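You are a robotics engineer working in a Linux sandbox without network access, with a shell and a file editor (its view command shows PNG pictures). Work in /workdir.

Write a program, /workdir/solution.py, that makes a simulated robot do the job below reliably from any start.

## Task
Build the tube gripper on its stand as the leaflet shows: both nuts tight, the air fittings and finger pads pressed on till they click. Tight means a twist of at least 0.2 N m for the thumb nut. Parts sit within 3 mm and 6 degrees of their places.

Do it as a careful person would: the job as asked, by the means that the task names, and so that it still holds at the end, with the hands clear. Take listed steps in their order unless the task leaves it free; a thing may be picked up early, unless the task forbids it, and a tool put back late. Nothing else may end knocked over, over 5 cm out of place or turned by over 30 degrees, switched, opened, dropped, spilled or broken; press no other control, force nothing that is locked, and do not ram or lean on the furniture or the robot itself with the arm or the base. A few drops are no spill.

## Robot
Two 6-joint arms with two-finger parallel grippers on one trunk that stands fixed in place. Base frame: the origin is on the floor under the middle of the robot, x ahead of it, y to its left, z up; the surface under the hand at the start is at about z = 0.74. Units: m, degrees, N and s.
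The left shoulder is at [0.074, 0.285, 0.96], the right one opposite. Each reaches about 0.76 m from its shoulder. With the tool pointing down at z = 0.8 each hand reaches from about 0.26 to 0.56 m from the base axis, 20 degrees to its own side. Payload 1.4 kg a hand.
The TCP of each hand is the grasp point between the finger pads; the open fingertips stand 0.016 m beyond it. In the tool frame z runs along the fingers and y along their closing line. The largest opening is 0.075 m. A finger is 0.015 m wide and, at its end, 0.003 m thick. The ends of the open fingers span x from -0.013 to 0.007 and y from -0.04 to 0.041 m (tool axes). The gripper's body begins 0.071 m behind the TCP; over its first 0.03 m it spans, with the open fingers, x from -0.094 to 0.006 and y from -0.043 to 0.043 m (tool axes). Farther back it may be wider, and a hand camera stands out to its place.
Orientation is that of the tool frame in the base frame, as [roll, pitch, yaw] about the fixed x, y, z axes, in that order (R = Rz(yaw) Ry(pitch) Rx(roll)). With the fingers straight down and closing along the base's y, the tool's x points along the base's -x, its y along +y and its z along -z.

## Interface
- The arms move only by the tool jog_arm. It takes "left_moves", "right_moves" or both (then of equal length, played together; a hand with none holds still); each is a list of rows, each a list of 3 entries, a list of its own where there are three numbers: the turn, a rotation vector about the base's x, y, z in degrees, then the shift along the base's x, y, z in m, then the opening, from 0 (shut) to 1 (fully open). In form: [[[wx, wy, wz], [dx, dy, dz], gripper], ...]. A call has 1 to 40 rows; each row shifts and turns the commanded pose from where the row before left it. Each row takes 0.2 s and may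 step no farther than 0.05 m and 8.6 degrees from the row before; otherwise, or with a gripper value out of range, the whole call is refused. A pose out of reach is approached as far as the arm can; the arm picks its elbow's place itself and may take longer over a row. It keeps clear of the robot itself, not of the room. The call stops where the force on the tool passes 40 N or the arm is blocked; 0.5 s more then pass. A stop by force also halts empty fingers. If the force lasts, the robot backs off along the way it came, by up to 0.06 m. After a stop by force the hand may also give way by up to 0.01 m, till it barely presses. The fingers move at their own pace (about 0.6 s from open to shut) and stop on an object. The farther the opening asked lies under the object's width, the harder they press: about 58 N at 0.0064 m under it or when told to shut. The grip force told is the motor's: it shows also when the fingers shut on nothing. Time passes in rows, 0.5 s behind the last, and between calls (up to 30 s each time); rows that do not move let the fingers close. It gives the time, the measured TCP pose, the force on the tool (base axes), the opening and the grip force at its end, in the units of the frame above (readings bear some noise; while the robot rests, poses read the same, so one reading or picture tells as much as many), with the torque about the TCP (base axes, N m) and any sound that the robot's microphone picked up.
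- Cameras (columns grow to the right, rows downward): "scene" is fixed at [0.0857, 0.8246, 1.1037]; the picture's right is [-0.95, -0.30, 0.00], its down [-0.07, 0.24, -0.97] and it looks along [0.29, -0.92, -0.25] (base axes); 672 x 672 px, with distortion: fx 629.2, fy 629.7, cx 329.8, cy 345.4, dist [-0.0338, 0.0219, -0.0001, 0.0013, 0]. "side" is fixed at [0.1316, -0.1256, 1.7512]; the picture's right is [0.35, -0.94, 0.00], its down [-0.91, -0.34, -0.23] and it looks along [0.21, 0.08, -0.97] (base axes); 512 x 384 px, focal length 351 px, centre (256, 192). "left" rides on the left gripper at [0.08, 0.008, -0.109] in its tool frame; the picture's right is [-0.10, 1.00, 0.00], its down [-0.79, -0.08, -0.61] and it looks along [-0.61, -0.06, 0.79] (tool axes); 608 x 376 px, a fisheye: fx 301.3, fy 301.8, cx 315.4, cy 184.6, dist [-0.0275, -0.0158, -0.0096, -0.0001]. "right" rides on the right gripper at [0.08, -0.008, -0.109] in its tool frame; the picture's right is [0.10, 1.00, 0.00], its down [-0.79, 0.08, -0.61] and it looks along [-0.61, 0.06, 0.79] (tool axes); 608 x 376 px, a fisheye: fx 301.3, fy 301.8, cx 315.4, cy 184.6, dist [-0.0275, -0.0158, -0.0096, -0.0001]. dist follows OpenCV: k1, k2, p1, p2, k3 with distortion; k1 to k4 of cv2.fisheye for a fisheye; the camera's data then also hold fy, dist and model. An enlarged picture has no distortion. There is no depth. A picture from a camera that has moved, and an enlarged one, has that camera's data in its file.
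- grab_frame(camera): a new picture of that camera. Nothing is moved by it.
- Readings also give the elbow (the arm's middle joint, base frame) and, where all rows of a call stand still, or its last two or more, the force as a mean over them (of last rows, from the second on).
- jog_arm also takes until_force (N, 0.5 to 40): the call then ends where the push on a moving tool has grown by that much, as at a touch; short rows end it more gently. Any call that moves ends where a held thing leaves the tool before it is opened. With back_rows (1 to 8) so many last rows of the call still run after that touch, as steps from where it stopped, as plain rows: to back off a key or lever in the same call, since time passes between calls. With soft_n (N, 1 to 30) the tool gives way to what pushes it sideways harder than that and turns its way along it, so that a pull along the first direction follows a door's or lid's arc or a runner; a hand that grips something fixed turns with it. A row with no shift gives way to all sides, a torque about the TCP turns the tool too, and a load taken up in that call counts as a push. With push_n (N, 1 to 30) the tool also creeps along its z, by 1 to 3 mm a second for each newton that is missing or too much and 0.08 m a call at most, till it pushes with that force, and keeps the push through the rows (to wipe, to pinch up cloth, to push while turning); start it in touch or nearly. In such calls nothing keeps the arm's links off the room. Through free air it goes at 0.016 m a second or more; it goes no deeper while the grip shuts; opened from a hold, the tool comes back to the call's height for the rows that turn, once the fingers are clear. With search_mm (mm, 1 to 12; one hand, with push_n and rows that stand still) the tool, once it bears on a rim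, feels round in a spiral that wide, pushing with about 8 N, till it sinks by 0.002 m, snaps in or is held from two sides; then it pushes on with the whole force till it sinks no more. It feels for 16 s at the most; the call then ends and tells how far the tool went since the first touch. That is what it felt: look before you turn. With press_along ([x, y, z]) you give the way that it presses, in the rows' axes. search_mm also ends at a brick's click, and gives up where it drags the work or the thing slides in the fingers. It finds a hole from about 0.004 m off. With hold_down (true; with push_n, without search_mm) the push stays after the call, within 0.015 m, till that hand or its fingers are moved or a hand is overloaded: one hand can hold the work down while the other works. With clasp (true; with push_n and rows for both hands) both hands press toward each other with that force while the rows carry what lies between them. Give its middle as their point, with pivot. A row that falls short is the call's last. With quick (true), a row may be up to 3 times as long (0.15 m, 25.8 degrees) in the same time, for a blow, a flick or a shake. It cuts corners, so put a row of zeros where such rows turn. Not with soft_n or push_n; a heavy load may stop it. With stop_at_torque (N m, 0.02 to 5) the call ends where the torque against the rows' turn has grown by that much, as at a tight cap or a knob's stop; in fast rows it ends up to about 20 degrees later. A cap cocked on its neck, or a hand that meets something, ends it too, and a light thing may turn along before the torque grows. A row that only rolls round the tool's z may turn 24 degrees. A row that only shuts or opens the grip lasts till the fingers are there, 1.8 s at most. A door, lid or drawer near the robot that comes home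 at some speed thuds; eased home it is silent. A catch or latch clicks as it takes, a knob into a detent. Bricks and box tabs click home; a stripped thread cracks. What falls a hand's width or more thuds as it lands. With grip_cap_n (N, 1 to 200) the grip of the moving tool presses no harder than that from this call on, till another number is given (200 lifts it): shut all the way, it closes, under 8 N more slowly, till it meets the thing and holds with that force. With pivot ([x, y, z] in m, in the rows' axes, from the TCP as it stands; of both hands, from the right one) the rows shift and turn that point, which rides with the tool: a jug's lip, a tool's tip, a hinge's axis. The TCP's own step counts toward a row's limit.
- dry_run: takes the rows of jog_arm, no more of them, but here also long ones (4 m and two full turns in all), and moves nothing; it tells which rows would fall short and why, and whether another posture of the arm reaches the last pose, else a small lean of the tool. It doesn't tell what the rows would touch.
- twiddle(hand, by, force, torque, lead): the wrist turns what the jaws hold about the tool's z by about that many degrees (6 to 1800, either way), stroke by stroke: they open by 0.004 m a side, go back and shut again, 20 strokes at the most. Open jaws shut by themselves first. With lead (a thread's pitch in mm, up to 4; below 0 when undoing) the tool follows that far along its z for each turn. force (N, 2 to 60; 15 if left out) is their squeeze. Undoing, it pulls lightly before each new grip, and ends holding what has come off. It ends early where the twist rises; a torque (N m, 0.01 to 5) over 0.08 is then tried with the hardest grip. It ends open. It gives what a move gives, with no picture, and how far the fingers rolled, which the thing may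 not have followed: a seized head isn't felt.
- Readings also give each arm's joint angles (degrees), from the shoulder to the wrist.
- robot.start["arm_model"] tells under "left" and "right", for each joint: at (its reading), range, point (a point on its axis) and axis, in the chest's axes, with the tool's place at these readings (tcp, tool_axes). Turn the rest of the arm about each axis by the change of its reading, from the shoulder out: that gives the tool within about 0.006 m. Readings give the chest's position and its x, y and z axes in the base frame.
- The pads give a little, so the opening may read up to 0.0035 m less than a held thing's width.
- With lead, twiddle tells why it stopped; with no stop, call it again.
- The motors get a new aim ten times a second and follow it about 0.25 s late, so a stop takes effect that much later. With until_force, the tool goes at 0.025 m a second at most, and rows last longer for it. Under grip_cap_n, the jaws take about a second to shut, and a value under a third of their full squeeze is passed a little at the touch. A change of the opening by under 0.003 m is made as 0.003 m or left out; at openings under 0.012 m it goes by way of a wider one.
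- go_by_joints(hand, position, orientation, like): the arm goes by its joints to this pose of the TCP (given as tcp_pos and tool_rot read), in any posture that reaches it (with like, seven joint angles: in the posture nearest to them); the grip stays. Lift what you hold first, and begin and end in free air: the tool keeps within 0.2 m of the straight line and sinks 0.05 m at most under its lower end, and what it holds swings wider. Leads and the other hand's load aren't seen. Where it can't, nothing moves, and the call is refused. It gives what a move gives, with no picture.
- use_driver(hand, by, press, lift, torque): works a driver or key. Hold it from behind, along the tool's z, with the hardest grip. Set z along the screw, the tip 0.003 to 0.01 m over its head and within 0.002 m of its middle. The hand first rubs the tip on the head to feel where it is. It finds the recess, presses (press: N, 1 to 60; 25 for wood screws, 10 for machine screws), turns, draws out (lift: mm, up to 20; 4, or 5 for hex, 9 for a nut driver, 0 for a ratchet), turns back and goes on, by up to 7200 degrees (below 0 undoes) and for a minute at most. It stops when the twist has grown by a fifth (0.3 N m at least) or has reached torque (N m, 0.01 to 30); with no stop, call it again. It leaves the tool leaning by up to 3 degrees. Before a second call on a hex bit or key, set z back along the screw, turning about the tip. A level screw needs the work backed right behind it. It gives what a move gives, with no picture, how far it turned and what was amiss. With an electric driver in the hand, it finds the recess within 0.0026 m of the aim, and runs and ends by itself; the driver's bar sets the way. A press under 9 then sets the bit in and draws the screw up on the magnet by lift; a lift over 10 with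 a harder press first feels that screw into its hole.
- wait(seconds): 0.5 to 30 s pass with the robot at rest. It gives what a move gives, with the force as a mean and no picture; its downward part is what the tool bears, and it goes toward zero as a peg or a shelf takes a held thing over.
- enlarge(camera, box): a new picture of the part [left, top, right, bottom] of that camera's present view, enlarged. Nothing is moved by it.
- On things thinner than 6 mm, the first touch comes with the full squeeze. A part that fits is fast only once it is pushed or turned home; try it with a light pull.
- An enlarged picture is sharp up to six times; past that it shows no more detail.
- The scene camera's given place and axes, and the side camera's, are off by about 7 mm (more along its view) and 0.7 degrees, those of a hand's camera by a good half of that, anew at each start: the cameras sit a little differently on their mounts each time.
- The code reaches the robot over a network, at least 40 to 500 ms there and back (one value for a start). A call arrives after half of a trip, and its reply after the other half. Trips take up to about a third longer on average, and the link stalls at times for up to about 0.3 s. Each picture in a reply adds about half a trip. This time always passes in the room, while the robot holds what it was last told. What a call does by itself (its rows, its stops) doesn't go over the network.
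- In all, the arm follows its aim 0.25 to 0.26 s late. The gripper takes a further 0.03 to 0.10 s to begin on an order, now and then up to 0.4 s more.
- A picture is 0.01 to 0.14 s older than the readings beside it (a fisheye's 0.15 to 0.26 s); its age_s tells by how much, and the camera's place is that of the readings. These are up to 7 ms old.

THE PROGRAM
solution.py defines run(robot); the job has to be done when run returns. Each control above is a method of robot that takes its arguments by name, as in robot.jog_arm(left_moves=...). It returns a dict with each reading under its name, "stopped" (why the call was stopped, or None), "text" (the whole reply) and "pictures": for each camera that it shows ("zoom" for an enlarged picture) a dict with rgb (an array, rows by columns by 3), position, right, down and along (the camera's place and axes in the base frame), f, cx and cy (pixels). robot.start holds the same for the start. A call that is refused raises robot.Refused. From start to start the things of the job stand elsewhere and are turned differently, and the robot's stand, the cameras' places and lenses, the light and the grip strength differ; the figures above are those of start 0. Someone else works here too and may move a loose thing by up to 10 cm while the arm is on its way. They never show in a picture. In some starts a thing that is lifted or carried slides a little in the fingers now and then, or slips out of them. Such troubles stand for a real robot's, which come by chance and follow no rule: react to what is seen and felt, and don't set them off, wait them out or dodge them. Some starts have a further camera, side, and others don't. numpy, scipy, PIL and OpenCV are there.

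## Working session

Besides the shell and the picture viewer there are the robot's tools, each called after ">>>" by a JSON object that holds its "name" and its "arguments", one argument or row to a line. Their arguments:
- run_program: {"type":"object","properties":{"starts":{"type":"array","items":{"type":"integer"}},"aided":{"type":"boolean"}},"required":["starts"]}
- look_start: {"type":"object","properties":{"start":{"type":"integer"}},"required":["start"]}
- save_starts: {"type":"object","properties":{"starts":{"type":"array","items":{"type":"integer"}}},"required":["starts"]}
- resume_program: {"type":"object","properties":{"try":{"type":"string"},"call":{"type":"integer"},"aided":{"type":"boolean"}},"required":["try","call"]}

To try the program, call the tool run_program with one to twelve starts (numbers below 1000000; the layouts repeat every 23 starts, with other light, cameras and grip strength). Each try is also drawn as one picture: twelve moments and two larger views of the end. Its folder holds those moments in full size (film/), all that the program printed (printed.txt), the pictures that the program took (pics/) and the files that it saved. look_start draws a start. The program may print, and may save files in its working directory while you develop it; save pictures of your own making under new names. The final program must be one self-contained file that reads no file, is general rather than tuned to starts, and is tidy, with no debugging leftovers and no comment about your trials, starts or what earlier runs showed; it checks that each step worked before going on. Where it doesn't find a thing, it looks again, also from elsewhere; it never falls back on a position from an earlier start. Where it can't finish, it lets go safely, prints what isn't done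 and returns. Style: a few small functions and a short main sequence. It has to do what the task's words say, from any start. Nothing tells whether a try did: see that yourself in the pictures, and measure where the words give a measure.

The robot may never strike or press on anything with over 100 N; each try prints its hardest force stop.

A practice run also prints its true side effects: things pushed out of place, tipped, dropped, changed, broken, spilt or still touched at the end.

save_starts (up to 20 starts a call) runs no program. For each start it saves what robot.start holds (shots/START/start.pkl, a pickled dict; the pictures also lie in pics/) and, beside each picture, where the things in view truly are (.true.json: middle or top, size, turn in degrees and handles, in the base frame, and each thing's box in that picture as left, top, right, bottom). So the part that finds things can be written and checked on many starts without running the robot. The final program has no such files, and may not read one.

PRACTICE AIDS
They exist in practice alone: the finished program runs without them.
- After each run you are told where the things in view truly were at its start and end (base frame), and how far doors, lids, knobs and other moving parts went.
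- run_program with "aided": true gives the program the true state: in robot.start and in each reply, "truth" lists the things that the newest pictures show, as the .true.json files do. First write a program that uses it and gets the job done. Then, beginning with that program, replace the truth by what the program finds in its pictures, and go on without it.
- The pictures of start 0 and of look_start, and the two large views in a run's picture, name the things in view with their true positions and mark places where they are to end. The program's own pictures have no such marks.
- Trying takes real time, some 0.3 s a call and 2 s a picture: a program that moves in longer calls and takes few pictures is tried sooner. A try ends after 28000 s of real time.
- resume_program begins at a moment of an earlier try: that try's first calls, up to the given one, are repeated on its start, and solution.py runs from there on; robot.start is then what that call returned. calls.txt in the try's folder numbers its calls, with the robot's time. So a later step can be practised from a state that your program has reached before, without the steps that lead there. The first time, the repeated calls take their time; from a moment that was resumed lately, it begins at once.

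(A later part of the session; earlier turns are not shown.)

```bash
cd /workdir; cat src/f_arm.py src/g_space.py
```

```text
# ---------------------------------------------------------------- the arms

class Arm:
    """One arm: what it reads, what it was last told, what it holds, and the corrections found by calibration."""

    def __init__(self, robot, side):
        self.robot, self.side, self.sign = robot, side, 1 if side == "left" else -1
        self.base, self.rest = np.array([60, 300 * self.sign, 960]), np.array([50 * self.sign, -12, 108, 72, 0, 0])
        self.offset, self.footing, self.board_colour = np.zeros(6), np.eye(4), np.array([130, 120, 95])
        self.load, self.hold, self.clarity, self.source = None, None, 0, None
        self.opening, self.adrift, self.clicks = 75, False, 0
        self.read(robot.start)
        self.relax()
        self.told, picture = self.tool(self.q), robot.start["pictures"][side]
        axes = Rotation.from_matrix(np.c_[picture["right"], picture["down"], picture["along"]])
        self.mount = inv(self.tool(self.q)) @ pose(axes.as_rotvec(degrees=True), 1000 * np.array(picture["position"]))

    def read(self, reply):
        turn = Rotation.from_euler("xyz", reply[self.side + "_tool_rot"], degrees=True).as_rotvec(degrees=True)
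        self.q = joints(self.base, pose(turn, 1000 * np.array(reply[self.side + "_tcp_pos"])))
        self.width = 1000 * reply[self.side + "_width"]
        self.clicks += any(sound in str(reply.get("heard")) for sound in ("snap", "click"))
        if self.load:
            self.load.T = self.tool(self.q) @ self.hold
        return reply

    def relax(self):
        """Makes the pose that the arm has got to the one that it is meant to have."""
        self.goal, self.bias = self.q, np.zeros(6)

    def tool(self, q):
        return self.footing @ frames(self.base, q + self.offset)[-1]

    def reach(self, T):
        return joints(self.base, inv(self.footing) @ T) - self.offset

    def strain(self, q, point, force, twist):
        """How far the soft joints give to a force at a point and a twist."""
        chain = self.footing @ np.array(frames(self.base, q + self.offset))
        axes = (chain[:6, :3, :3] @ AXES[..., None])[..., 0]
        return (axes * (np.cross(point - chain[:6, :3, 3], force) + twist)).sum(1) / STIFFNESS

    def command(self, q, force=(0, 0, 0), twist=(0, 0, 0)):
        """What the joints must be told so that at q they carry the load and exert a force and a twist with it."""
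        point = self.load.middle(self.tool(q) @ self.hold) if self.load else self.tool(q)[:3, 3]
        force = force + Z * (KINDS[self.load.kind].weight if self.load else 0)
        return np.clip(q + self.bias + self.strain(q, point, force, twist), LOW + [0, 0, 14, 0, 0, 0], HIGH)

    def under_load(self):
        """The tool's pose while it pushes on something: the links bend a little beyond what the joints read."""
        return self.tool(self.q - 0.08 * (joints(self.base, self.told) - self.command(self.q)))

    def anchor(self):
        """In free air, makes sure again of what the joints are told."""
        reply = self.read(self.robot.wait(seconds=0.5))
        self.told, self.adrift = frames(self.base, self.q)[-1], False
        self.read(self.robot.go_by_joints(hand=self.side, position=reply[self.side + "_tcp_pos"],
                                          orientation=reply[self.side + "_tool_rot"], like=reply[self.side + "_joint angles"]))

    def row(self, q):
        """The row that leads on to a command. It is rounded here as the robot would, so that no error adds up."""
        T = frames(self.base, q)[-1]
        turn = Rotation.from_matrix(T[:3, :3] @ self.told[:3, :3].T).as_rotvec(degrees=True).round(2)
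        shift = ((T - self.told)[:3, 3] / 1000).round(4)
        self.told = pose(turn, self.told[:3, 3] + 1000 * shift) @ at(*-self.told[:3, 3]) @ self.told
        return [turn.tolist(), shift.tolist(), self.opening / 75]

    def drive(self, *commands, pace=40, quick=False):
        """Runs through commands: joint angles, at pace mm a row, or an opening. Gives the last reply."""
        if any(np.isnan(command).any() for command in commands):
            raise Trouble(f"a pose is beyond the {self.side} arm's reach")
        rows, last = [], joints(self.base, self.told)
        for command in commands:
            if np.ndim(command) == 0:
                self.opening = min(command, 75)
                rows.append([[0, 0, 0], [0, 0, 0], self.opening / 75])
            else:
                poses = frames(self.base, np.linspace(last, command, 11))[-1]
                turn, shift = 10 * norm(gap(poses[:-1], poses[1:]).reshape(-1, 2, 3), axis=2).max(0)
                count = 1 + int(max(turn / (16 if quick else 8.3), shift / pace))
                rows += map(self.row, np.linspace(last, command, count + 1)[1:])
                last = command
        for i in range(0, len(rows), 40):
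            reply = self.read(self.robot.jog_arm(**{self.side + "_moves": rows[i:i + 40]}, quick=quick))
            if reply["stopped"]:
                self.told, self.adrift = frames(self.base, self.q)[-1], True
                self.relax()
                raise Stopped(f"the {self.side} arm stopped: {reply['stopped']}")
        return reply

    def glide(self, T, pace=20, force=(0, 0, 0)):
        """Moves the tool straight to a pose."""
        start = self.tool(self.goal)
        way = gap(start, T)
        shares = np.linspace(0, 1, 2 + int(norm(way[3:]) / pace))[1:, None]
        path = self.reach(start @ nudge(shares * way))
        commands = [self.command(q, share * force) for q, share in zip(path, shares)]
        if not np.isnan(path).any():
            self.goal = path[-1]
        return self.drive(*commands, pace=max(pace, 12))

    def settle(self, T, within, tries=3):
        """Moves to a pose in free air and works off what friction and sag leave."""
        self.glide(T)
        for _ in range(tries):
            if norm((T - self.tool(self.q))[:3, 3] * [1, 1, 0.5]) < within:
                break
            self.bias = np.clip(self.bias + 0.6 * (self.goal - self.q), -3, 3)
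            self.drive(self.command(self.goal))

    def shoot(self, point, radius):
        """A view of the ball round a point, taken at rest."""
        self.read(self.robot.wait(seconds=0.5))
        seen = place(inv(self.tool(self.q) @ self.mount), point[None])[0]
        u, v = np.clip([315, 185] + 297 * np.radians(angle(seen, Z)) * unit(seen[:2]), 40, [568, 336])
        half = np.clip(297 * np.arctan(radius / norm(seen)), 40, min(150, u, 608 - u))
        box = [int(u - half), int(v - min(half, v, 376 - v)), int(u + half), int(v + min(half, v, 376 - v))]
        return View(self.robot.enlarge(camera=self.side, box=box)["pictures"]["zoom"], self)


# ---------------------------------------------------------------- free space

def cells(points):
    """The rows and columns of the 2 mm grid that covers the table."""
    return (points[..., 0] * 0.5 + 50.5).astype(int).clip(0, 549), (points[..., 1] * 0.5 + 400.5).astype(int).clip(0, 799)


@functools.cache
def hand_points(width):
    """Points on the hand: closely spaced ones near the fingertips, and coarser ones on the rest."""
    solids = hand(width).solids
    shapes = Shape(solids[:4], step=3.5), Shape(solids[4:], step=9)
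    return [np.float32(np.vstack([shape.corners, shape.edges[:, :3], shape.faces[:, :3]])) for shape in shapes]


class Relief:
    """The height of whatever is topmost, all over the table."""

    def __init__(self, things, least=TABLE):
        self.maps = {0: np.full((550, 800), least, np.float32)}
        for thing in things:
            for (corners, _), planes in zip(thing.shape.solids, thing.planes()):
                rows, columns = cells(place(thing.T, corners))
                window = np.s_[rows.min():rows.max() + 1, columns.min():columns.max() + 1]
                ground = 2.0 * np.moveaxis(np.mgrid[window], 0, -1) - [100, 800]
                slope = planes[:, 2] + 1e-9
                levels = -(ground @ planes[:, :2].T + planes[:, 3]) / slope
                top, bottom = levels[..., slope > 0].min(-1), levels[..., slope < 0].max(-1)
                self.maps[0][window] = np.maximum(self.maps[0][window], np.where(top > bottom, top, 0))

    def height(self, points, margin=0):
        """The greatest height within the margin of each point; the least one for a margin below zero."""
        if margin not in self.maps:
            disc = cv2.getStructuringElement(cv2.MORPH_ELLIPSE, (abs(margin) | 1,) * 2)
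            self.maps[margin] = (cv2.dilate if margin > 0 else cv2.erode)(self.maps[0], disc)
        return self.maps[margin][cells(points)]

    def headroom(self, T, points, margin=0):
        """For each pose, how far the points could sink."""
        parts = (place(np.float32(T[i:i + 100]), np.float32(points)) for i in range(0, len(T), 100))
        return np.concatenate([[]] + [(part[..., 2] - self.height(part, margin)).min(1) for part in parts])

    def clears(self, T, width, margin, above=0):
        """For each tool pose, whether the hand keeps that margin sideways and that height above things."""
        tips, rest = hand_points(round(width))
        free = np.ones(len(T), bool)
        for points, more in ((tips[:32], 0), (rest[::8], 4), (tips, 0), (rest, 4)):
            free[free] = self.headroom(T[free], points, margin + more) > above + more
        return free


def free(arm, relief, T, margin, width=None):
    """For each tool pose, whether the hand and its load keep the margin from everything."""
    fine = relief.clears(T, arm.width if width is None else width, margin, margin)
    return fine & (relief.headroom(T @ arm.hold, arm.load.shape.edges[::3, :3], margin) > margin) if arm.load else fine


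def route(arm, relief, goal, width):
    """Joint poses that lead to the goal, with the arm raised at the shoulder or the elbow as far as need be."""
    def clear(start, end, margin):
        poses = arm.tool(np.linspace(start, end, 3 + int(abs(end - start).max() / 3)))
        return free(arm, relief, poses, margin, width if start is not arm.goal else None) * 1

    lifts = np.array([[0, 5, 11, 0, 19, 30, 0], [0, 0, 0, 14, 0, 0, 32]]).T @ -np.eye(6)[1:3]
    ways = [[lift for lift in lifts if not lift.any() or leeway(q + lift) > 0 and np.diff(clear(q, q + lift, 0)).min() >= 0]
            for q in (arm.goal, goal)]
    for margin, (first, last) in itertools.product((16, 8, 2), sorted(itertools.product(*ways), key=norm)):
        if clear(arm.goal + first, goal + last, margin).all():
            return [q + lift for q, lift in ((arm.goal, first), (goal, last)) if lift.any()] + [goal]
    raise Trouble(f"the {arm.side} arm has no free way")


class Bench:
    """The two arms, the things that are known to be on the table, and how many steps are done."""

    def __init__(self, robot):
        self.arms = [Arm(robot, side) for side in ("left", "right")]
        self.things, self.done, self.failures = [Thing("robot", np.eye(4))], 0, 0
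        self.astray, self.touched = False, False
        self.unknown, self.sought, self.phantoms, self.dice = 870, None, [], np.random.default_rng(0)

    def all(self, kind):
        return [thing for thing in self.things if thing.kind == kind]

    def one(self, kind):
        return self.all(kind)[0]

    def without(self, *things):
        return [thing for thing in self.things if thing not in things]

    def relief(self, *without):
        """The relief of all that is not in a hand, and no lower than what may stand about unseen."""
        return Relief(self.without(*without, *(arm.load for arm in self.arms)), self.unknown)

    def wanted(self, kind):
        return sum(step.kind == kind for step in STEPS[self.done:])

    def travel(self, arm, goal, opening=None):
        """Takes an arm to a joint pose in free air, with the other one out of its way."""
        for other in self.arms:
            if other is not arm and abs(other.goal - other.rest).max() > 5:
                self.swing(other, other.rest)
        self.swing(arm, goal, opening)

    def swing(self, arm, goal, opening=None):
        if np.isnan(goal).any():
            raise Trouble(f"a pose is beyond the {arm.side} arm's reach")
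        if arm.adrift:
            arm.anchor()
        relief, opening = self.relief(), arm.opening if opening is None else opening
        stops, arm.bias = route(arm, relief, goal, max(arm.width * (opening > 0), opening)), np.zeros(6)
        if free(arm, relief, arm.tool(arm.q)[None], 11, max(arm.width, opening))[0]:
            arm.opening = opening
        arm.drive(*map(arm.command, stops), *{opening} - {arm.opening}, pace=30 if arm.load else 45)
        arm.goal = goal
```

```bash
cd /workdir; cat src/i_plan.py src/j_hand.py
```

```text
# ---------------------------------------------------------------- choosing grips

# Where a part may be gripped: the part's axis along which the fingers close, the width there, the point, and a cost.
FITTING_HOLDS = (("y", 13.3, (0, 0, 29), 0), ("y", 13.3, (0, 0, 35), 2), ("y", 15, (0, 0, 12), 5), ("z", 37.7, (0, 0, 18.8), 7))
HOLDS = {
    "dowel": (("y", 8, (0, 0, 25), 0), ("y", 8, (0, 0, 20), 0.5), ("y", 8, (0, 0, 7), 3), ("z", 32, (0, 0, 16), 5)),
    "spacer": [("y", 44, (x, 0, 6), abs(x) / 20) for x in (0, -25, 25, -50, 50)],
    "body": (("x", 42, (0, 0, 100), 0), ("x", 42, (0, 0, 91), 0.3), ("y", 29.6, (0, 0, 59), 1.5)),
    "nut": (("y", 25.5, (0, 0, 10.5), 0), ("z", 16, (0, 0, 8), 5)),
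    "sensor": (("y", 8, (0, 0, 37), 0), ("x", 10, (0, 0, 37), 0), ("z", 44, (0, 0, 22), 6)),
    "red fitting": FITTING_HOLDS,
    "blue fitting": FITTING_HOLDS,
    "finger": (("y", 20, (0, 0, 24), 0), ("x", 16, (0, 0, 24), 0), ("z", 34, (0, 0, 17), 4)),
    "pad": (("y", 20, (0, 0, 11), 0), ("x", 16, (0, 0, 11), 0), ("z", 20, (0, 0, 10), 3)),
}
CLOSINGS = {"x": (0, 0, 90), "y": (0, 0, 0), "z": (90, 0, 0)}
TOUCHES = ((0, 8, 0), (0, 12, 0.5), (3.5, 13, 1.5), (-4, 13, 1.5))  # x and z on the finger's face, and a cost
ROOMS = ((16, 6, 0), (11, 2, 2), (6, 0, 6))  # opening beyond the width, margin round the hand, and a cost
REGRIP, RISE = 6, 45
Move = collections.namedtuple("Move", "arm grip width opening T release final")


@functools.cache
def grips(kind):
    """The tool's poses in the part's frame, by grip and by the part's symmetry, with each grip's width and cost."""
    spins, rows = KINDS[kind].spins, []
    for (axis, width, point, cost), (x, z, more), lean, flip in itertools.product(
            HOLDS[kind], TOUCHES, range(-180, 180, 15), (0, 180)):
        if (flip and spins > 1 and axis != "z") or (lean and spins > 2 and axis == "z"):
            continue
        G = at(*point) @ pose(CLOSINGS[axis]) @ spin(Z, flip) @ spin(Y, 180 - lean) @ at(-x, 0, -z)
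        points = place(G, np.vstack(hand_points(round(width + 2)))[::2])
        if outside(SHAPES[kind].planes, points).min() > 0 and (kind != "body" or x == 0):
            rows.append((spin(Z, np.arange(spins) * 360 / spins) @ G, width, cost + more))
    return [np.array(column) for column in zip(*rows)]


def rate(arm, relief, kind, poses, leaning, rise=RISE):
    """For each pose of a part and each grip: the cost, the best of the alike grips, and the opening."""
    G, widths, costs = grips(kind)
    slope, down = np.einsum("nj,kvja->ankv", poses[:, 2, :3], G[..., :3, 1:3])
    n, k, v = np.nonzero((down < -0.2) & (abs(slope) < 0.7))
    T = poses[n] @ G[k, v]
    room = np.minimum(leeway(arm.reach(T)), leeway(arm.reach(at(z=rise) @ T)))
    cost = costs[k] + (angle(T[:, :3, 2], -Z) / leaning) ** 2 + (18 - room).clip(0) / 5 + 8 * slope[n, k, v] ** 2
    cost += (angle(T[:, :3, :3] @ [-0.55, 0, 0.83], -Z) - 35).clip(0) ** 2 / leaning ** 2
    table, openings = np.full(down.shape, np.inf), np.zeros(down.shape)
    for width, (more, margin, dearer) in itertools.product(np.unique(widths), ROOMS):
        i = np.flatnonzero((widths[k] == width) & (room > 3) & np.isinf(table[n, k, v]))
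        i = i[relief.clears(T[i], width + more, margin)]
        table[n[i], k[i], v[i]], openings[n[i], k[i], v[i]] = cost[i] + dearer, width + more
    best = table.argmin(2)[..., None]
    return table.min(2), best[..., 0], np.take_along_axis(openings, best, 2)[..., 0]


def resting_places(bench, relief, thing):
    """Poses in which a thing could be put down: flat, clear of others and handy for the arms."""
    shape, board = thing.shape, bench.one("board").T
    spots = place(board, np.mgrid[-280:281:10, -140:141:10, 0:1].reshape(3, -1).T)
    spots, chosen = spots[spots[:, 0] > 265], set()
    for margin in (int(shape.radius) + 28, int(0.5 * shape.radius) + 12):
        flat = spots[relief.height(spots, margin) - relief.height(spots, -margin) < 1]
        for handy in ((400, 300), (400, -300), (330, 0), (400, 130), (400, -130)):
            chosen |= {tuple(spot) for spot in flat[np.argsort(norm(flat[:, :2] - handy, axis=1))[:1]]}
        if len(chosen) > 2 and shape.radius < 50:
            break
    spots = np.array(sorted(chosen)).reshape(-1, 3)
    spots[:, 2] = relief.height(spots)
    turns = np.vstack(rests(thing.kind))
    turns = turns[(abs(turns[:, 2, :3]).max(1) > 0.999) & (heading(turns[:, :3, 0] + turns[:, :3, 2]).round() % 2 == 0)]
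    poses = (at(*spots.T)[:, None] @ turns).reshape(-1, 4, 4)
    low = place(poses, shape.edges[::4, :3])
    return poses[(relief.height(low, 8).max(1) - relief.height(low, -4).min(1)) < 1]


def plan(bench, thing, goals, rise, leaning=30):
    """The next move for a thing: to one of the goals, or to a resting place from where another grip gets it there."""
    relief, (G, widths, _) = bench.relief(thing), grips(thing.kind)

    def both(poses, *details):
        return [np.hstack(tables) for tables in zip(*(rate(arm, relief, thing.kind, poses, *details) for arm in bench.arms))]

    here, poses = both(thing.T[None], 50), np.array(goals)
    there = both(poses, leaning, rise)
    total = here[0] + there[0]
    if not total.min() < there[0].min() + REGRIP + 3:
        stages = resting_places(bench, relief, thing)
        if len(stages):
            between, onward = both(stages, 50), there[0].min(0)
            for _ in range(2):
                via = between[0] + REGRIP + (between[0] + onward).min(1, keepdims=True)
                onward = np.minimum(onward, via.min(0))
            total, poses = np.vstack([total, here[0] + via]), np.vstack([poses, stages])
            there = [np.vstack(pair) for pair in zip(there, between)]
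    if np.isinf(total.min()):
        raise Trouble(f"no grip gets the {thing.kind} to its place")
    total += min(bench.failures, 4) * 1.5 * bench.dice.random(total.shape[1])
    n, column = np.unravel_index(total.argmin(), total.shape)
    k = column % len(G)
    grip = G[k, here[1][0, column]]
    return Move(bench.arms[column // len(G)], grip, widths[k], here[2][0, column],
                poses[n] @ G[k, there[1][n, column]] @ inv(grip), there[2][n, column], n < len(goals))


# ---------------------------------------------------------------- picking and placing

def fit_stand(bench, view, reach=9):
    """Corrects the pose of the stand, with all that is on it, from a view."""
    stand, fits = bench.one("stand"), []
    for reach, turn in ((reach, 1), (14, 1.5), (30, 4)):
        fits.append(match(view, stand, bench.without(stand), reach, spread([0.5, 0.5, turn], [1 + reach / 3, 1 + reach / 3, 2.5])))
        if fits[-1].support > 0.62:
            break
    if not plausible("stand", max(fits, key=by_merit)):
        bench.astray = True
        raise Trouble("the stand is not where it was")
    stand.T = max(fits, key=by_merit).T


def refind_stand(bench):
    stand = bench.one("stand")
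    view, T = look(bench, stand.middle(), 170, 330), stand.T
    guesses = [copy.copy(stand) for _ in range(5)]
    for guess, turn in zip(guesses, range(-24, 25, 12)):
        guess.T = T @ spin(Z, turn)
    fit = max((match(view, guess, (), 35, spread(3, 20)) for guess in guesses), key=by_merit)
    stand.T = fit.T if plausible("stand", fit, 0.1) else T
    if stand.T is T:
        spot_stand([view, *sweep(bench)], stand)
    bench.astray = False


def observe(bench, arm, thing):
    """Corrects a loose thing's pose from where the arm is. Tells whether it was seen."""
    view = arm.shoot(thing.middle(), 0.85 * thing.shape.radius + 14)
    fit = match(view, thing, bench.without(thing), 8, spread(3, 4))
    if plausible(thing.kind, fit):
        thing.T = fit.T
        seat(bench, thing, view)
    return plausible(thing.kind, fit)


def feel_hold(bench, arm):
    """Corrects how the load sits between the fingers: a little, or more if it is seen to have slid or turned."""
    thing, others = arm.load, bench.without(arm.load)
    if arm.width < arm.source.width - 4.5:
        raise Trouble(f"the {thing.kind} slipped out")
    view = arm.shoot(thing.middle(), thing.shape.radius + 8)
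    about_tool = gap(arm.hold, at(z=10) @ nudge(np.eye(6) / 1e3) @ at(z=-10) @ arm.hold) * 1e3
    cov = about_tool.T @ spread([0.7, 1.2, 0.7], [1.5, 0.5, 1.5]) @ about_tool
    fit = match(view, thing, others, 6, cov / (12 if arm.clarity else 1))
    for turns, lead in (([0], 0.05), (range(-30, 31, 10), 0.12)):
        if fit.support < 0.93 * (arm.clarity or 0.8) - lead + 0.05:
            poses = view.tool @ at(z=10) @ spin(Y, np.array(turns)) @ at(z=-10) @ arm.hold
            other = max((match(view, Thing(thing.kind, T), others, 12, 10 * cov) for T in poses), key=by_merit)
            fit = other if other.support > fit.support + lead and plausible(thing.kind, other) else fit
    if fit.support > max(0.3, 0.75 * arm.clarity) and fit.colour > 0.35:
        arm.hold, thing.T, arm.clarity = inv(view.tool) @ fit.T, fit.T, arm.clarity or fit.support


def above(bench, arm, T, least, width=None):
    """The pose at least that far above a tool pose from which hand and load can move off, or the highest in reach."""
    poses = at(z=np.arange(0, 130, 5)) @ T
    poses = poses[:max(1, np.cumprod(leeway(arm.reach(poses)) > [-9] + [0] * 25).sum())]
    fine = free(arm, bench.relief(), poses, 12, width) & (poses[:, 2, 3] >= T[2, 3] + least)
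    return poses[fine.argmax() if fine.any() else -1]


def approach(bench, arm, T, least, opening=None):
    """Takes the arm to above a tool pose."""
    bench.travel(arm, arm.reach(above(bench, arm, T, least, opening)), opening)


def rise(bench, arm, least=25):
    arm.glide(above(bench, arm, arm.tool(arm.goal), least))


def pick(bench, thing, move):
    """Takes a thing up, if it is seen to be where the move expects it. Tells whether it was."""
    arm, expected = move.arm, thing.T
    approach(bench, arm, thing.T @ move.grip, RISE, move.opening)
    if not observe(bench, arm, thing):
        if not inspect(bench, thing, [arm]):
            bench.things.remove(thing)
            bench.phantoms.append(thing)
            raise Trouble(f"the {thing.kind} is not where it was")
        if norm(thing.middle() - thing.middle(expected)) > 8 or not alike(thing.shape, thing.T, expected):
            return False
        thing.T = at(*thing.middle() - thing.middle(expected)) @ expected
        approach(bench, arm, thing.T @ move.grip, RISE, move.opening)
    T = thing.T @ move.grip
    arm.settle(at(z=min(30, (arm.tool(arm.goal) - T)[2, 3] - 5)) @ T, 1.5)
    arm.settle(T, 1.2, 2)
    if (arm.tool(arm.q) - T)[2, 3] > 5.5:
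        raise Trouble(f"the fingers do not get down beside the {thing.kind}")
    arm.drive(0)
    if arm.width > move.width + 2:
        arm.drive(0)
    if abs(arm.width + 1 - move.width) > 3:
        release(bench, arm, move.opening)
        raise Trouble(f"the fingers missed the {thing.kind}")
    arm.load, arm.hold, arm.clarity = thing, inv(arm.under_load()) @ thing.T, 0
    arm.hold[1, 3], arm.source = inv(move.grip)[1, 3], move._replace(T=thing.T, release=move.opening)
    rise(bench, arm, RISE)
    feel_hold(bench, arm)
    return True


def release(bench, arm, opening):
    """Lets go where the tool is, and rises."""
    arm.load = None
    arm.relax()
    arm.drive(arm.q, arm.q, opening)
    rise(bench, arm)


def put_down(bench, move):
    arm = move.arm
    approach(bench, arm, move.T @ inv(arm.hold), 25)
    feel_hold(bench, arm)
    T = move.T @ inv(arm.hold)
    arm.settle(at(z=8) @ T, 2)
    arm.glide(T, 4, -1.5 * Z)
    arm.drive(arm.command(arm.reach(at(z=(arm.tool(arm.q) - T)[2, 3]) @ T)))
    release(bench, arm, move.release)


def fetch(bench, thing, goals, height, leaning=30):
    """Gets a thing into a grip that suits one of the goals, putting it down on the way if need be."""
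    for _ in range(6):
        move = plan(bench, thing, goals, height, leaning)
        bench.sought = thing
        if pick(bench, thing, move):
            if move.final:
                return move
            put_down(bench, move)
    raise Trouble(f"the {thing.kind} does not come into a suitable grip")


def recover(bench, trouble=None):
    """After a trouble: puts back what a hand holds, forgets where a lost part was, and gets the hands clear."""
    if trouble:
        print(f"Trying again: {trouble}")
        bench.failures += 1
    for arm in bench.arms:
        if arm.load and arm.width > arm.source.width - 4.5:
            with contextlib.suppress(Trouble):
                arm.glide(arm.tool(arm.q))
                rise(bench, arm, 0)
                put_down(bench, arm.source)
        lost = arm.load
        if lost or not free(arm, bench.relief(), arm.tool(arm.q)[None], 11)[0]:
            with contextlib.suppress(Trouble):
                release(bench, arm, arm.width + 8 if arm.opening < arm.width - 3 else arm.opening)
        bench.things = bench.without(lost)
```

```bash
cd /workdir; cat src/k_fit.py src/l_haul.py src/m_main.py
```

```text
# ---------------------------------------------------------------- fitting parts

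# Offsets at which to feel for a hole: along the camera's line of sight, where pictures tell least, and across it.
TAPS = ((0, 0), (0, 0), (1, 0), (-1, 0), (0, 1), (0, -1), (0, 0), (2, 0), (-2, 0), (1, 1), (-1, -1), (1, -1), (-1, 1),
        (0, 2), (0, -2), (3, 0), (-3, 0))
SHAKES = ((0, 0), (3, 0), (0, 3), (-3, 0), (0, -3))


def watch(bench, arm, step, reach=9):
    """Corrects the stand's pose from what the arm sees round a seat."""
    middle = Thing(step.kind, bench.one("stand").T @ step.seat).middle()
    fit_stand(bench, arm.shoot(middle, 45 + SHAPES[step.kind].radius), reach)


def push_home(arm, most):
    """Pushes down where the tool is, harder and harder, till something clicks."""
    clicks, start = arm.clicks, arm.tool(arm.goal)
    with contextlib.suppress(Stopped):
        for force in range(10, most + 1, 4):
            if arm.clicks == clicks and norm((arm.under_load() - start)[:2, 3]) < 5:
                arm.drive(arm.command(arm.goal, -force * Z), pace=6)
    arm.drive(arm.command(arm.goal), pace=15)


def insert(bench, step, thing):
    """Takes a part to its seat, feels for the hole, slides the part in and lets go."""
    stand, shape = bench.one("stand"), thing.shape
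    ways = [np.eye(4)] + [at(*shape.middle) @ spin(Y, 180) @ at(*-shape.middle)] * (step.kind in END_FOR_END)
    move = fetch(bench, thing, stand.T @ step.seat @ np.array(ways), step.entry + 20)
    arm, seat = move.arm, inv(stand.T) @ move.T

    def tool(height, offset=(0, 0)):
        return stand.T @ at(*offset, height) @ seat @ inv(arm.hold)

    def height():
        return (thing.middle(inv(stand.T) @ arm.under_load() @ arm.hold) - thing.middle(seat))[2]

    approach(bench, arm, tool(step.entry), 15)
    watch(bench, arm, step)
    bench.touched = True
    sight = unit((inv(stand.T) @ tool(0) @ arm.mount - seat)[:3, 3])
    axes = spin(Z, heading(sight))[:2, :2] * [1.2 + 0.6 * norm(sight[:2]) ** 2, 1.2]
    for count, offset in enumerate(TAPS @ axes.T):
        if not any(TAPS[count]):
            arm.settle(tool(step.entry + 6), 1.5, 1)
            feel_hold(bench, arm)
            if not bench.relief().clears(tool(step.proud)[None], arm.width, 0, -3)[0]:
                raise Trouble(f"the {step.kind} has slid too far in the fingers")
            watch(bench, arm, step, 3)
        arm.settle(tool(step.entry + 3, offset), 0.8)
        arm.glide(tool(step.entry - 9, offset), 4, -step.push * Z)
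        if height() < step.entry - 3.5:
            break
    else:
        raise Trouble(f"the {step.kind} does not go in")
    for more, shake in zip((3, 4, 5, 6, 6), SHAKES):
        before = height()
        arm.glide(tool(step.proud - 2, offset + shake), 4, -(step.push + more) * Z)
        if height() < step.proud + (3.5 if height() > before - 1 else 1.5):
            break
    arm.glide(tool(max(height(), 0), offset), 12, -step.push * Z)
    if step.kind in CLICKING:
        push_home(arm, 26)
    elif height() > step.entry - 3.5:
        raise Trouble(f"the {step.kind} jams")
    arm.drive(arm.command(arm.reach(tool(height(), offset))), pace=12)
    bench.things.remove(thing)
    release(bench, arm, move.release)


@contextlib.contextmanager
def counting_on(bench, thing):
    """For a while, takes a thing to be there."""
    bench.things.append(thing)
    try:
        yield
    finally:
        bench.things = bench.without(thing)


def sighted(bench, step):
    """The step's part as it is seen on its hole or post, or None."""
    stand, shape, fits = bench.one("stand"), SHAPES[step.kind], []
    for azimuth in (0, 70, -70):
        top = place(stand.T @ step.seat, Z[None] * (shape.corners[:, 2].max() - 6))[0]
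        with counting_on(bench, Thing(step.kind, stand.T @ step.seat @ at(z=step.proud))):
            view = look(bench, top, 40 + shape.radius, 170 + shape.radius, azimuth, 45)
            fit_stand(bench, view)
        blockers = blockers_of(view, bench.things, top, shape.radius)
        fits += [refine(view, shape, T, T, spread(1, [0.6, 0.6, 3]), blockers, (5, 3, 2))
                 for T in stand.T @ step.seat @ at(z=np.arange(0, step.entry + 2, 2.5))]
        if plausible(step.kind, max(fits, key=by_merit)):
            return Thing(step.kind, max(fits, key=by_merit).T)
    return None


def press(bench, step, thing):
    """Presses on a push-fit part with the shut fingertips."""
    stand, relief, top = bench.one("stand"), bench.relief(), thing.shape.corners[:, 2].max()
    yaws, leans = np.mgrid[0:360:15, -40:41:10].reshape(2, -1)
    touches = inv(stand.T) @ thing.T @ at(z=top) @ downward(yaws, leans) @ at(3 * np.sign(leans), 0, -16)
    options = []
    for arm in bench.arms:
        q = arm.reach(stand.T @ touches)
        room = np.minimum(leeway(q), leeway(arm.reach(at(z=30) @ stand.T @ touches)))
        for i in np.flatnonzero((room > 4) & relief.clears(at(z=-5) @ stand.T @ touches, 0, 6)):
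            give = arm.strain(q[i], thing.middle(), -30 * Z, 0)
            if leeway(q[i] + give) > -6:
                options.append(((leans[i] / 15) ** 2 + abs(give).max() / 4 + max(0, 15 - room[i]) / 5
                                + 2 * bench.dice.random(), arm, touches[i]))
    if not options:
        raise Trouble(f"no finger gets at the {step.kind}")
    _, arm, touch = min(options, key=by_first)
    with counting_on(bench, thing):
        approach(bench, arm, stand.T @ touch, 25, 0)
        watch(bench, arm, step)
        for _ in range(4):
            arm.settle(at(z=5) @ stand.T @ touch, 0.8)
            arm.glide(stand.T @ touch, 3, -3 * Z)
            if norm((arm.under_load() - stand.T @ touch)[:2, 3]) < 1.3:
                break
        push_home(arm, 30)
        rise(bench, arm, 30)


def strokes(bench, step):
    """The arm and the run of grips, in the stand's frame, that turn a nut farthest at one go."""
    stand, relief, options = bench.one("stand"), bench.relief(), []
    for arm, lean in itertools.product(bench.arms, range(-60, 61, 10)):
        grips = step.seat @ at(z=13.5) @ downward(-np.arange(0, 720, 3), lean) @ at(z=-8)
        fine = np.minimum(leeway(arm.reach(stand.T @ grips)), leeway(arm.reach(at(z=25) @ stand.T @ grips))) > 3
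        fine[fine] = relief.clears(stand.T @ grips[fine], 35, 4, 1)
        runs = [list(run) for usable, run in itertools.groupby(range(len(grips)), fine.__getitem__) if usable]
        options += [(len(run) / (1 + (lean / 45) ** 2) * (1 + 0.2 * bench.failures * bench.dice.random()), arm, grips[run])
                    for run in runs if len(run) > 4]
    if not options:
        raise Trouble("no hand gets at the nut")
    return max(options, key=by_first)[1:]


def screw(bench, step):
    """Turns a nut down, stroke by stroke, till the fingers slip on it against a firm twist. Tells whether they did."""
    stand = bench.one("stand")
    arm, grips = strokes(bench, step)
    approach(bench, arm, stand.T @ grips[0], 30, 35)
    watch(bench, arm, step)
    arm.settle(at(z=20) @ stand.T @ grips[0], 1.5)
    arm.settle(stand.T @ grips[0], 1)
    path = arm.reach(stand.T @ grips[np.linspace(0, len(grips) - 1, 1 + (len(grips) + 3) // 5).round().astype(int)])
    twists, stiff, tight, back = [0.1] * 3, 0, False, []
    for _ in range(9 * 120 // (len(grips) - 1) + 5):
        with contextlib.suppress(Stopped):
            turn = [arm.command(q, -2 * Z) for q in path]
            twists.append(arm.drive(35, *back, 35, 20 - min(stiff, 4), *turn, quick=not stiff)[arm.side + "_wrist_torque"][2])
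            twist = twists[-1] - min(np.median(twists), 0.12)
            stiff = stiff + 1 if twist > 0.1 else 0
            tight = stiff > 2 and twist > max(0.22, 0.42 - 0.03 * stiff)
        back = [arm.command(q) for q in path[::-1]]
        if tight:
            break
    arm.drive(back[0], 35)
    arm.goal = path[-1]
    rise(bench, arm, 30)
    return tight


def loose(bench, kind):
    """A loose part of a kind; it is looked for if none is known, or if one has gone astray."""
    last, bench.sought = bench.sought, None
    if last and last not in bench.things:
        survey(bench, kind, last.middle() * [1, 1, 0] + BOARD * Z)
    elif not bench.all(kind):
        survey(bench, kind)
    return bench.all(kind)[bench.failures % len(bench.all(kind))]


def install(bench, step):
    """Does one step of the leaflet, and goes on trying till the part is seen to sit right and is fast."""
    seen, height, fast, clicks, bench.failures = None, 0, False, sum(arm.clicks for arm in bench.arms), 0
    for _ in range(14):
        try:
            if bench.astray:
                refind_stand(bench)
            if bench.touched:
                seen, bench.touched = sighted(bench, step), False
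                height = seen and (inv(bench.one("stand").T @ step.seat) @ seen.T)[2, 3]
            clicked = step.kind in CLICKING and sum(arm.clicks for arm in bench.arms) > clicks
            if seen and height < 2.5 + 1.5 * clicked and (fast or clicked or not step.proud):
                bench.done, bench.sought = bench.done + 1, None
                bench.one("stand").shape = built(bench.done)
                return
            bench.touched = bool(seen)
            if not seen:
                insert(bench, step, loose(bench, step.kind))
            elif height > step.proud + 4.5 or not step.proud:
                with counting_on(bench, seen):
                    insert(bench, step, seen)
            elif step.kind == "nut":
                fast = screw(bench, step)
            else:
                press(bench, step, seen)
                fast = height < 2.5
        except Trouble as trouble:
            recover(bench, trouble)
    raise Trouble(f"the {step.kind} could not be fitted")


# ---------------------------------------------------------------- bringing the stand within reach

def awkwardness(bench, T):
    """For poses of the stand: how far its seats lie beyond the reach of a hand that points down."""
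    seats = place(T, np.array([step.seat[:3, 3] for step in STEPS]))
    far = np.min([norm((seats - arm.base)[..., :2], axis=-1) for arm in bench.arms], 0)
    return (((far - 475).clip(0) / 25) ** 2).mean(-1) + (far.max(-1) - 475).clip(0) / 25


def trail(T, side, bearing, lengths):
    """The stand's poses as one stud is pulled along a bearing; the other end follows like a trailer."""
    skew = np.radians(heading(side * T[:3, 0]) - bearing)
    skew = np.degrees(2 * np.arctan(np.tan(skew / 2) * np.exp(-lengths / 142)))
    return (at(*(T @ at(62 * side))[:2, 3], BOARD + 31) @ spin(Z, bearing) @ at(lengths)
            @ spin(Z, skew + 90 - 90 * side) @ at(-62 * side))


def in_the_way(bench, poses):
    swept = [planes for T in poses for planes in SHAPES["stand"].planes_at(T)[:1]]
    return [thing for thing in bench.things if thing.kind in HOLDS
            and outside(swept, place(thing.T, thing.shape.edges[::5, :3]) * [1, 1, 0] + (BOARD + 10) * Z).min() < 16]


def plan_haul(bench):
    """The best pull: its cost, the stud, the bearing and the stand's poses on the way."""
    stand, fixed = bench.one("stand"), Relief(bench.all("board") + bench.all("neighbours"))
    rim, lengths, options = SHAPES["stand"].edges[:, :3], np.arange(0, 201, 10), []
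    rim = rim[rim[:, 2] < -27][::3]
    for side, bearing in itertools.product(BOTH, range(100, 261, 10)):
        poses = trail(stand.T, side, bearing, lengths)
        stud, skew = (stand.T @ at(62 * side))[:3, 3], angle(side * stand.T[:3, 0], spin(Z, bearing)[:3, 0])
        if skew > 150 or all(norm(stud - arm.base) > 700 or abs((heading(arm.base - stud) - bearing + 180) % 360 - 180) > 40
                             for arm in bench.arms):
            continue
        clear = [fixed.height(place(T, rim), min(12, 2 * i)).max() < BOARD + 1 for i, T in enumerate(poses)]
        rear, front = (fixed.height(place(poses, rect(10, 100, 0, x * side, -10))).min(1) >= BOARD - 1 for x in (-80, 90))
        costs = awkwardness(bench, poses) + lengths / 300 + max(0, skew - 125) / 50
        for i in np.flatnonzero(np.cumprod(rear & np.r_[True, clear[1:]]) * front * (lengths >= 40))[::2]:
            options.append((costs[i] + 0.25 * len(in_the_way(bench, poses[:i + 1])), side, bearing, poses[:i + 1]))
    return min(options, key=by_first, default=(np.inf, 0, 0, ()))


def haul_grip(bench, side, bearing, poses):
    """The arm and the grip on a stud with which a pull strains the soft joints least."""
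    relief, way, options = bench.relief(), spin(Z, bearing)[:3, 0], []
    studs = place(np.array([bench.one("stand").T, poses[-1]]), np.array([[62 * side, 0, 25]]))[:, 0]
    forces = [22 * unit(0.5 * way + T[:3, 0] * (way @ T[:3, 0])) + 17 * Z for T in poses[[0, -1]]]
    for arm, yaw, lean in itertools.product(bench.arms, range(-90, 91, 15), range(20, 71, 10)):
        T = at(*studs.T) @ downward(yaw, lean) @ at(z=-6)
        q = arm.reach(np.array([*T, at(z=35) @ T[0]]))
        if leeway(q).min() > 6 and relief.clears(T[:1], 22, 4)[0]:
            give = np.array([arm.strain(*each, 0) for each in zip(q, studs, forces)])
            if leeway(q[:2] + give).min() > 0:
                options.append((norm(give / [8, 5, 8, 12, 12, 12]), arm, T[0]))
    if not options:
        raise Trouble("no hand gets at the stand")
    return min(options, key=by_first)[1:]


def haul(bench, side, bearing, poses):
    """Pulls the stand by a stud, taking some weight off that end, just hard enough to keep it sliding."""
    stand, way, length = bench.one("stand"), spin(Z, bearing)[:3, 0], 10 * (len(poses) - 1)
    arm, T = haul_grip(bench, side, bearing, poses)
    grip = inv(stand.T) @ T
    approach(bench, arm, T, 35, 22)
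    fit_stand(bench, arm.shoot(stand.middle(), 100))
    T = stand.T @ grip
    arm.settle(at(z=18) @ T, 1.5)
    arm.settle(T, 1, 2)
    arm.drive(0)
    pull, moved, steps = 13 * way, np.zeros(3), []
    while moved @ way < length - 6 and arm.width > 3 and (len(steps) < 16 or sum(steps[-16:]) > 8):
        with contextlib.suppress(Stopped):
            arm.drive(arm.command(arm.reach(at(*way * (moved @ way + 12)) @ T), pull + (5 + 0.58 * norm(pull)) * Z), pace=12)
        steps.append((arm.under_load() - T)[:3, 3] @ way - moved @ way)
        moved = (arm.under_load() - T)[:3, 3] * [1, 1, 0]
        pull = pull + way * np.clip(8 - steps[-1], -8, 5) * 0.35 + 0.12 * (way * (moved @ way) - moved)
        pull *= min(1, 24 / norm(pull))
    stand.T = trail(stand.T, side, heading(moved), norm(moved))
    with contextlib.suppress(Stopped):
        arm.drive(arm.command(arm.reach(at(*moved) @ T)), pace=12)
    release(bench, arm, 22)


def set_aside(bench, thing, poses):
    """Puts a thing down clear of the stand's way."""
    relief = Relief(bench.without(thing) + [Thing("stand", T) for T in poses[::2]])
    places = resting_places(bench, relief, thing)
    if not len(places):
        raise Trouble(f"there is no room for the {thing.kind}")
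    put_down(bench, fetch(bench, thing, places, RISE, 50))


def bring_near(bench):
    """Slides the stand, with its way cleared first, till the hands can work on it from above."""
    for _ in range(6):
        now = awkwardness(bench, bench.one("stand").T)
        cost, side, bearing, poses = plan_haul(bench) if now > 2.5 else (np.inf, 0, 0, ())
        if cost > now:
            return
        try:
            for thing in in_the_way(bench, poses):
                set_aside(bench, thing, poses)
            bench.sought = None
            haul(bench, side, bearing, poses)
        except Trouble as trouble:
            recover(bench, trouble)
        refind_stand(bench)


# ---------------------------------------------------------------- the job

def stow(bench):
    """Lets go safely and takes both hands out of the way."""
    recover(bench)
    for arm in bench.arms:
        with contextlib.suppress(Trouble):
            bench.swing(arm, arm.rest)


def run(robot):
    bench = Bench(robot)
    try:
        calibrate(bench)
        survey(bench, "body", thorough=True)
        bring_near(bench)
        for step in STEPS:
            install(bench, step)
        print("The gripper is built.")
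    except (Trouble, robot.Refused) as trouble:
        print(f"Stopped: {trouble}. Not fitted: " + ", ".join(step.kind for step in STEPS[bench.done:]))
    stow(bench)
```

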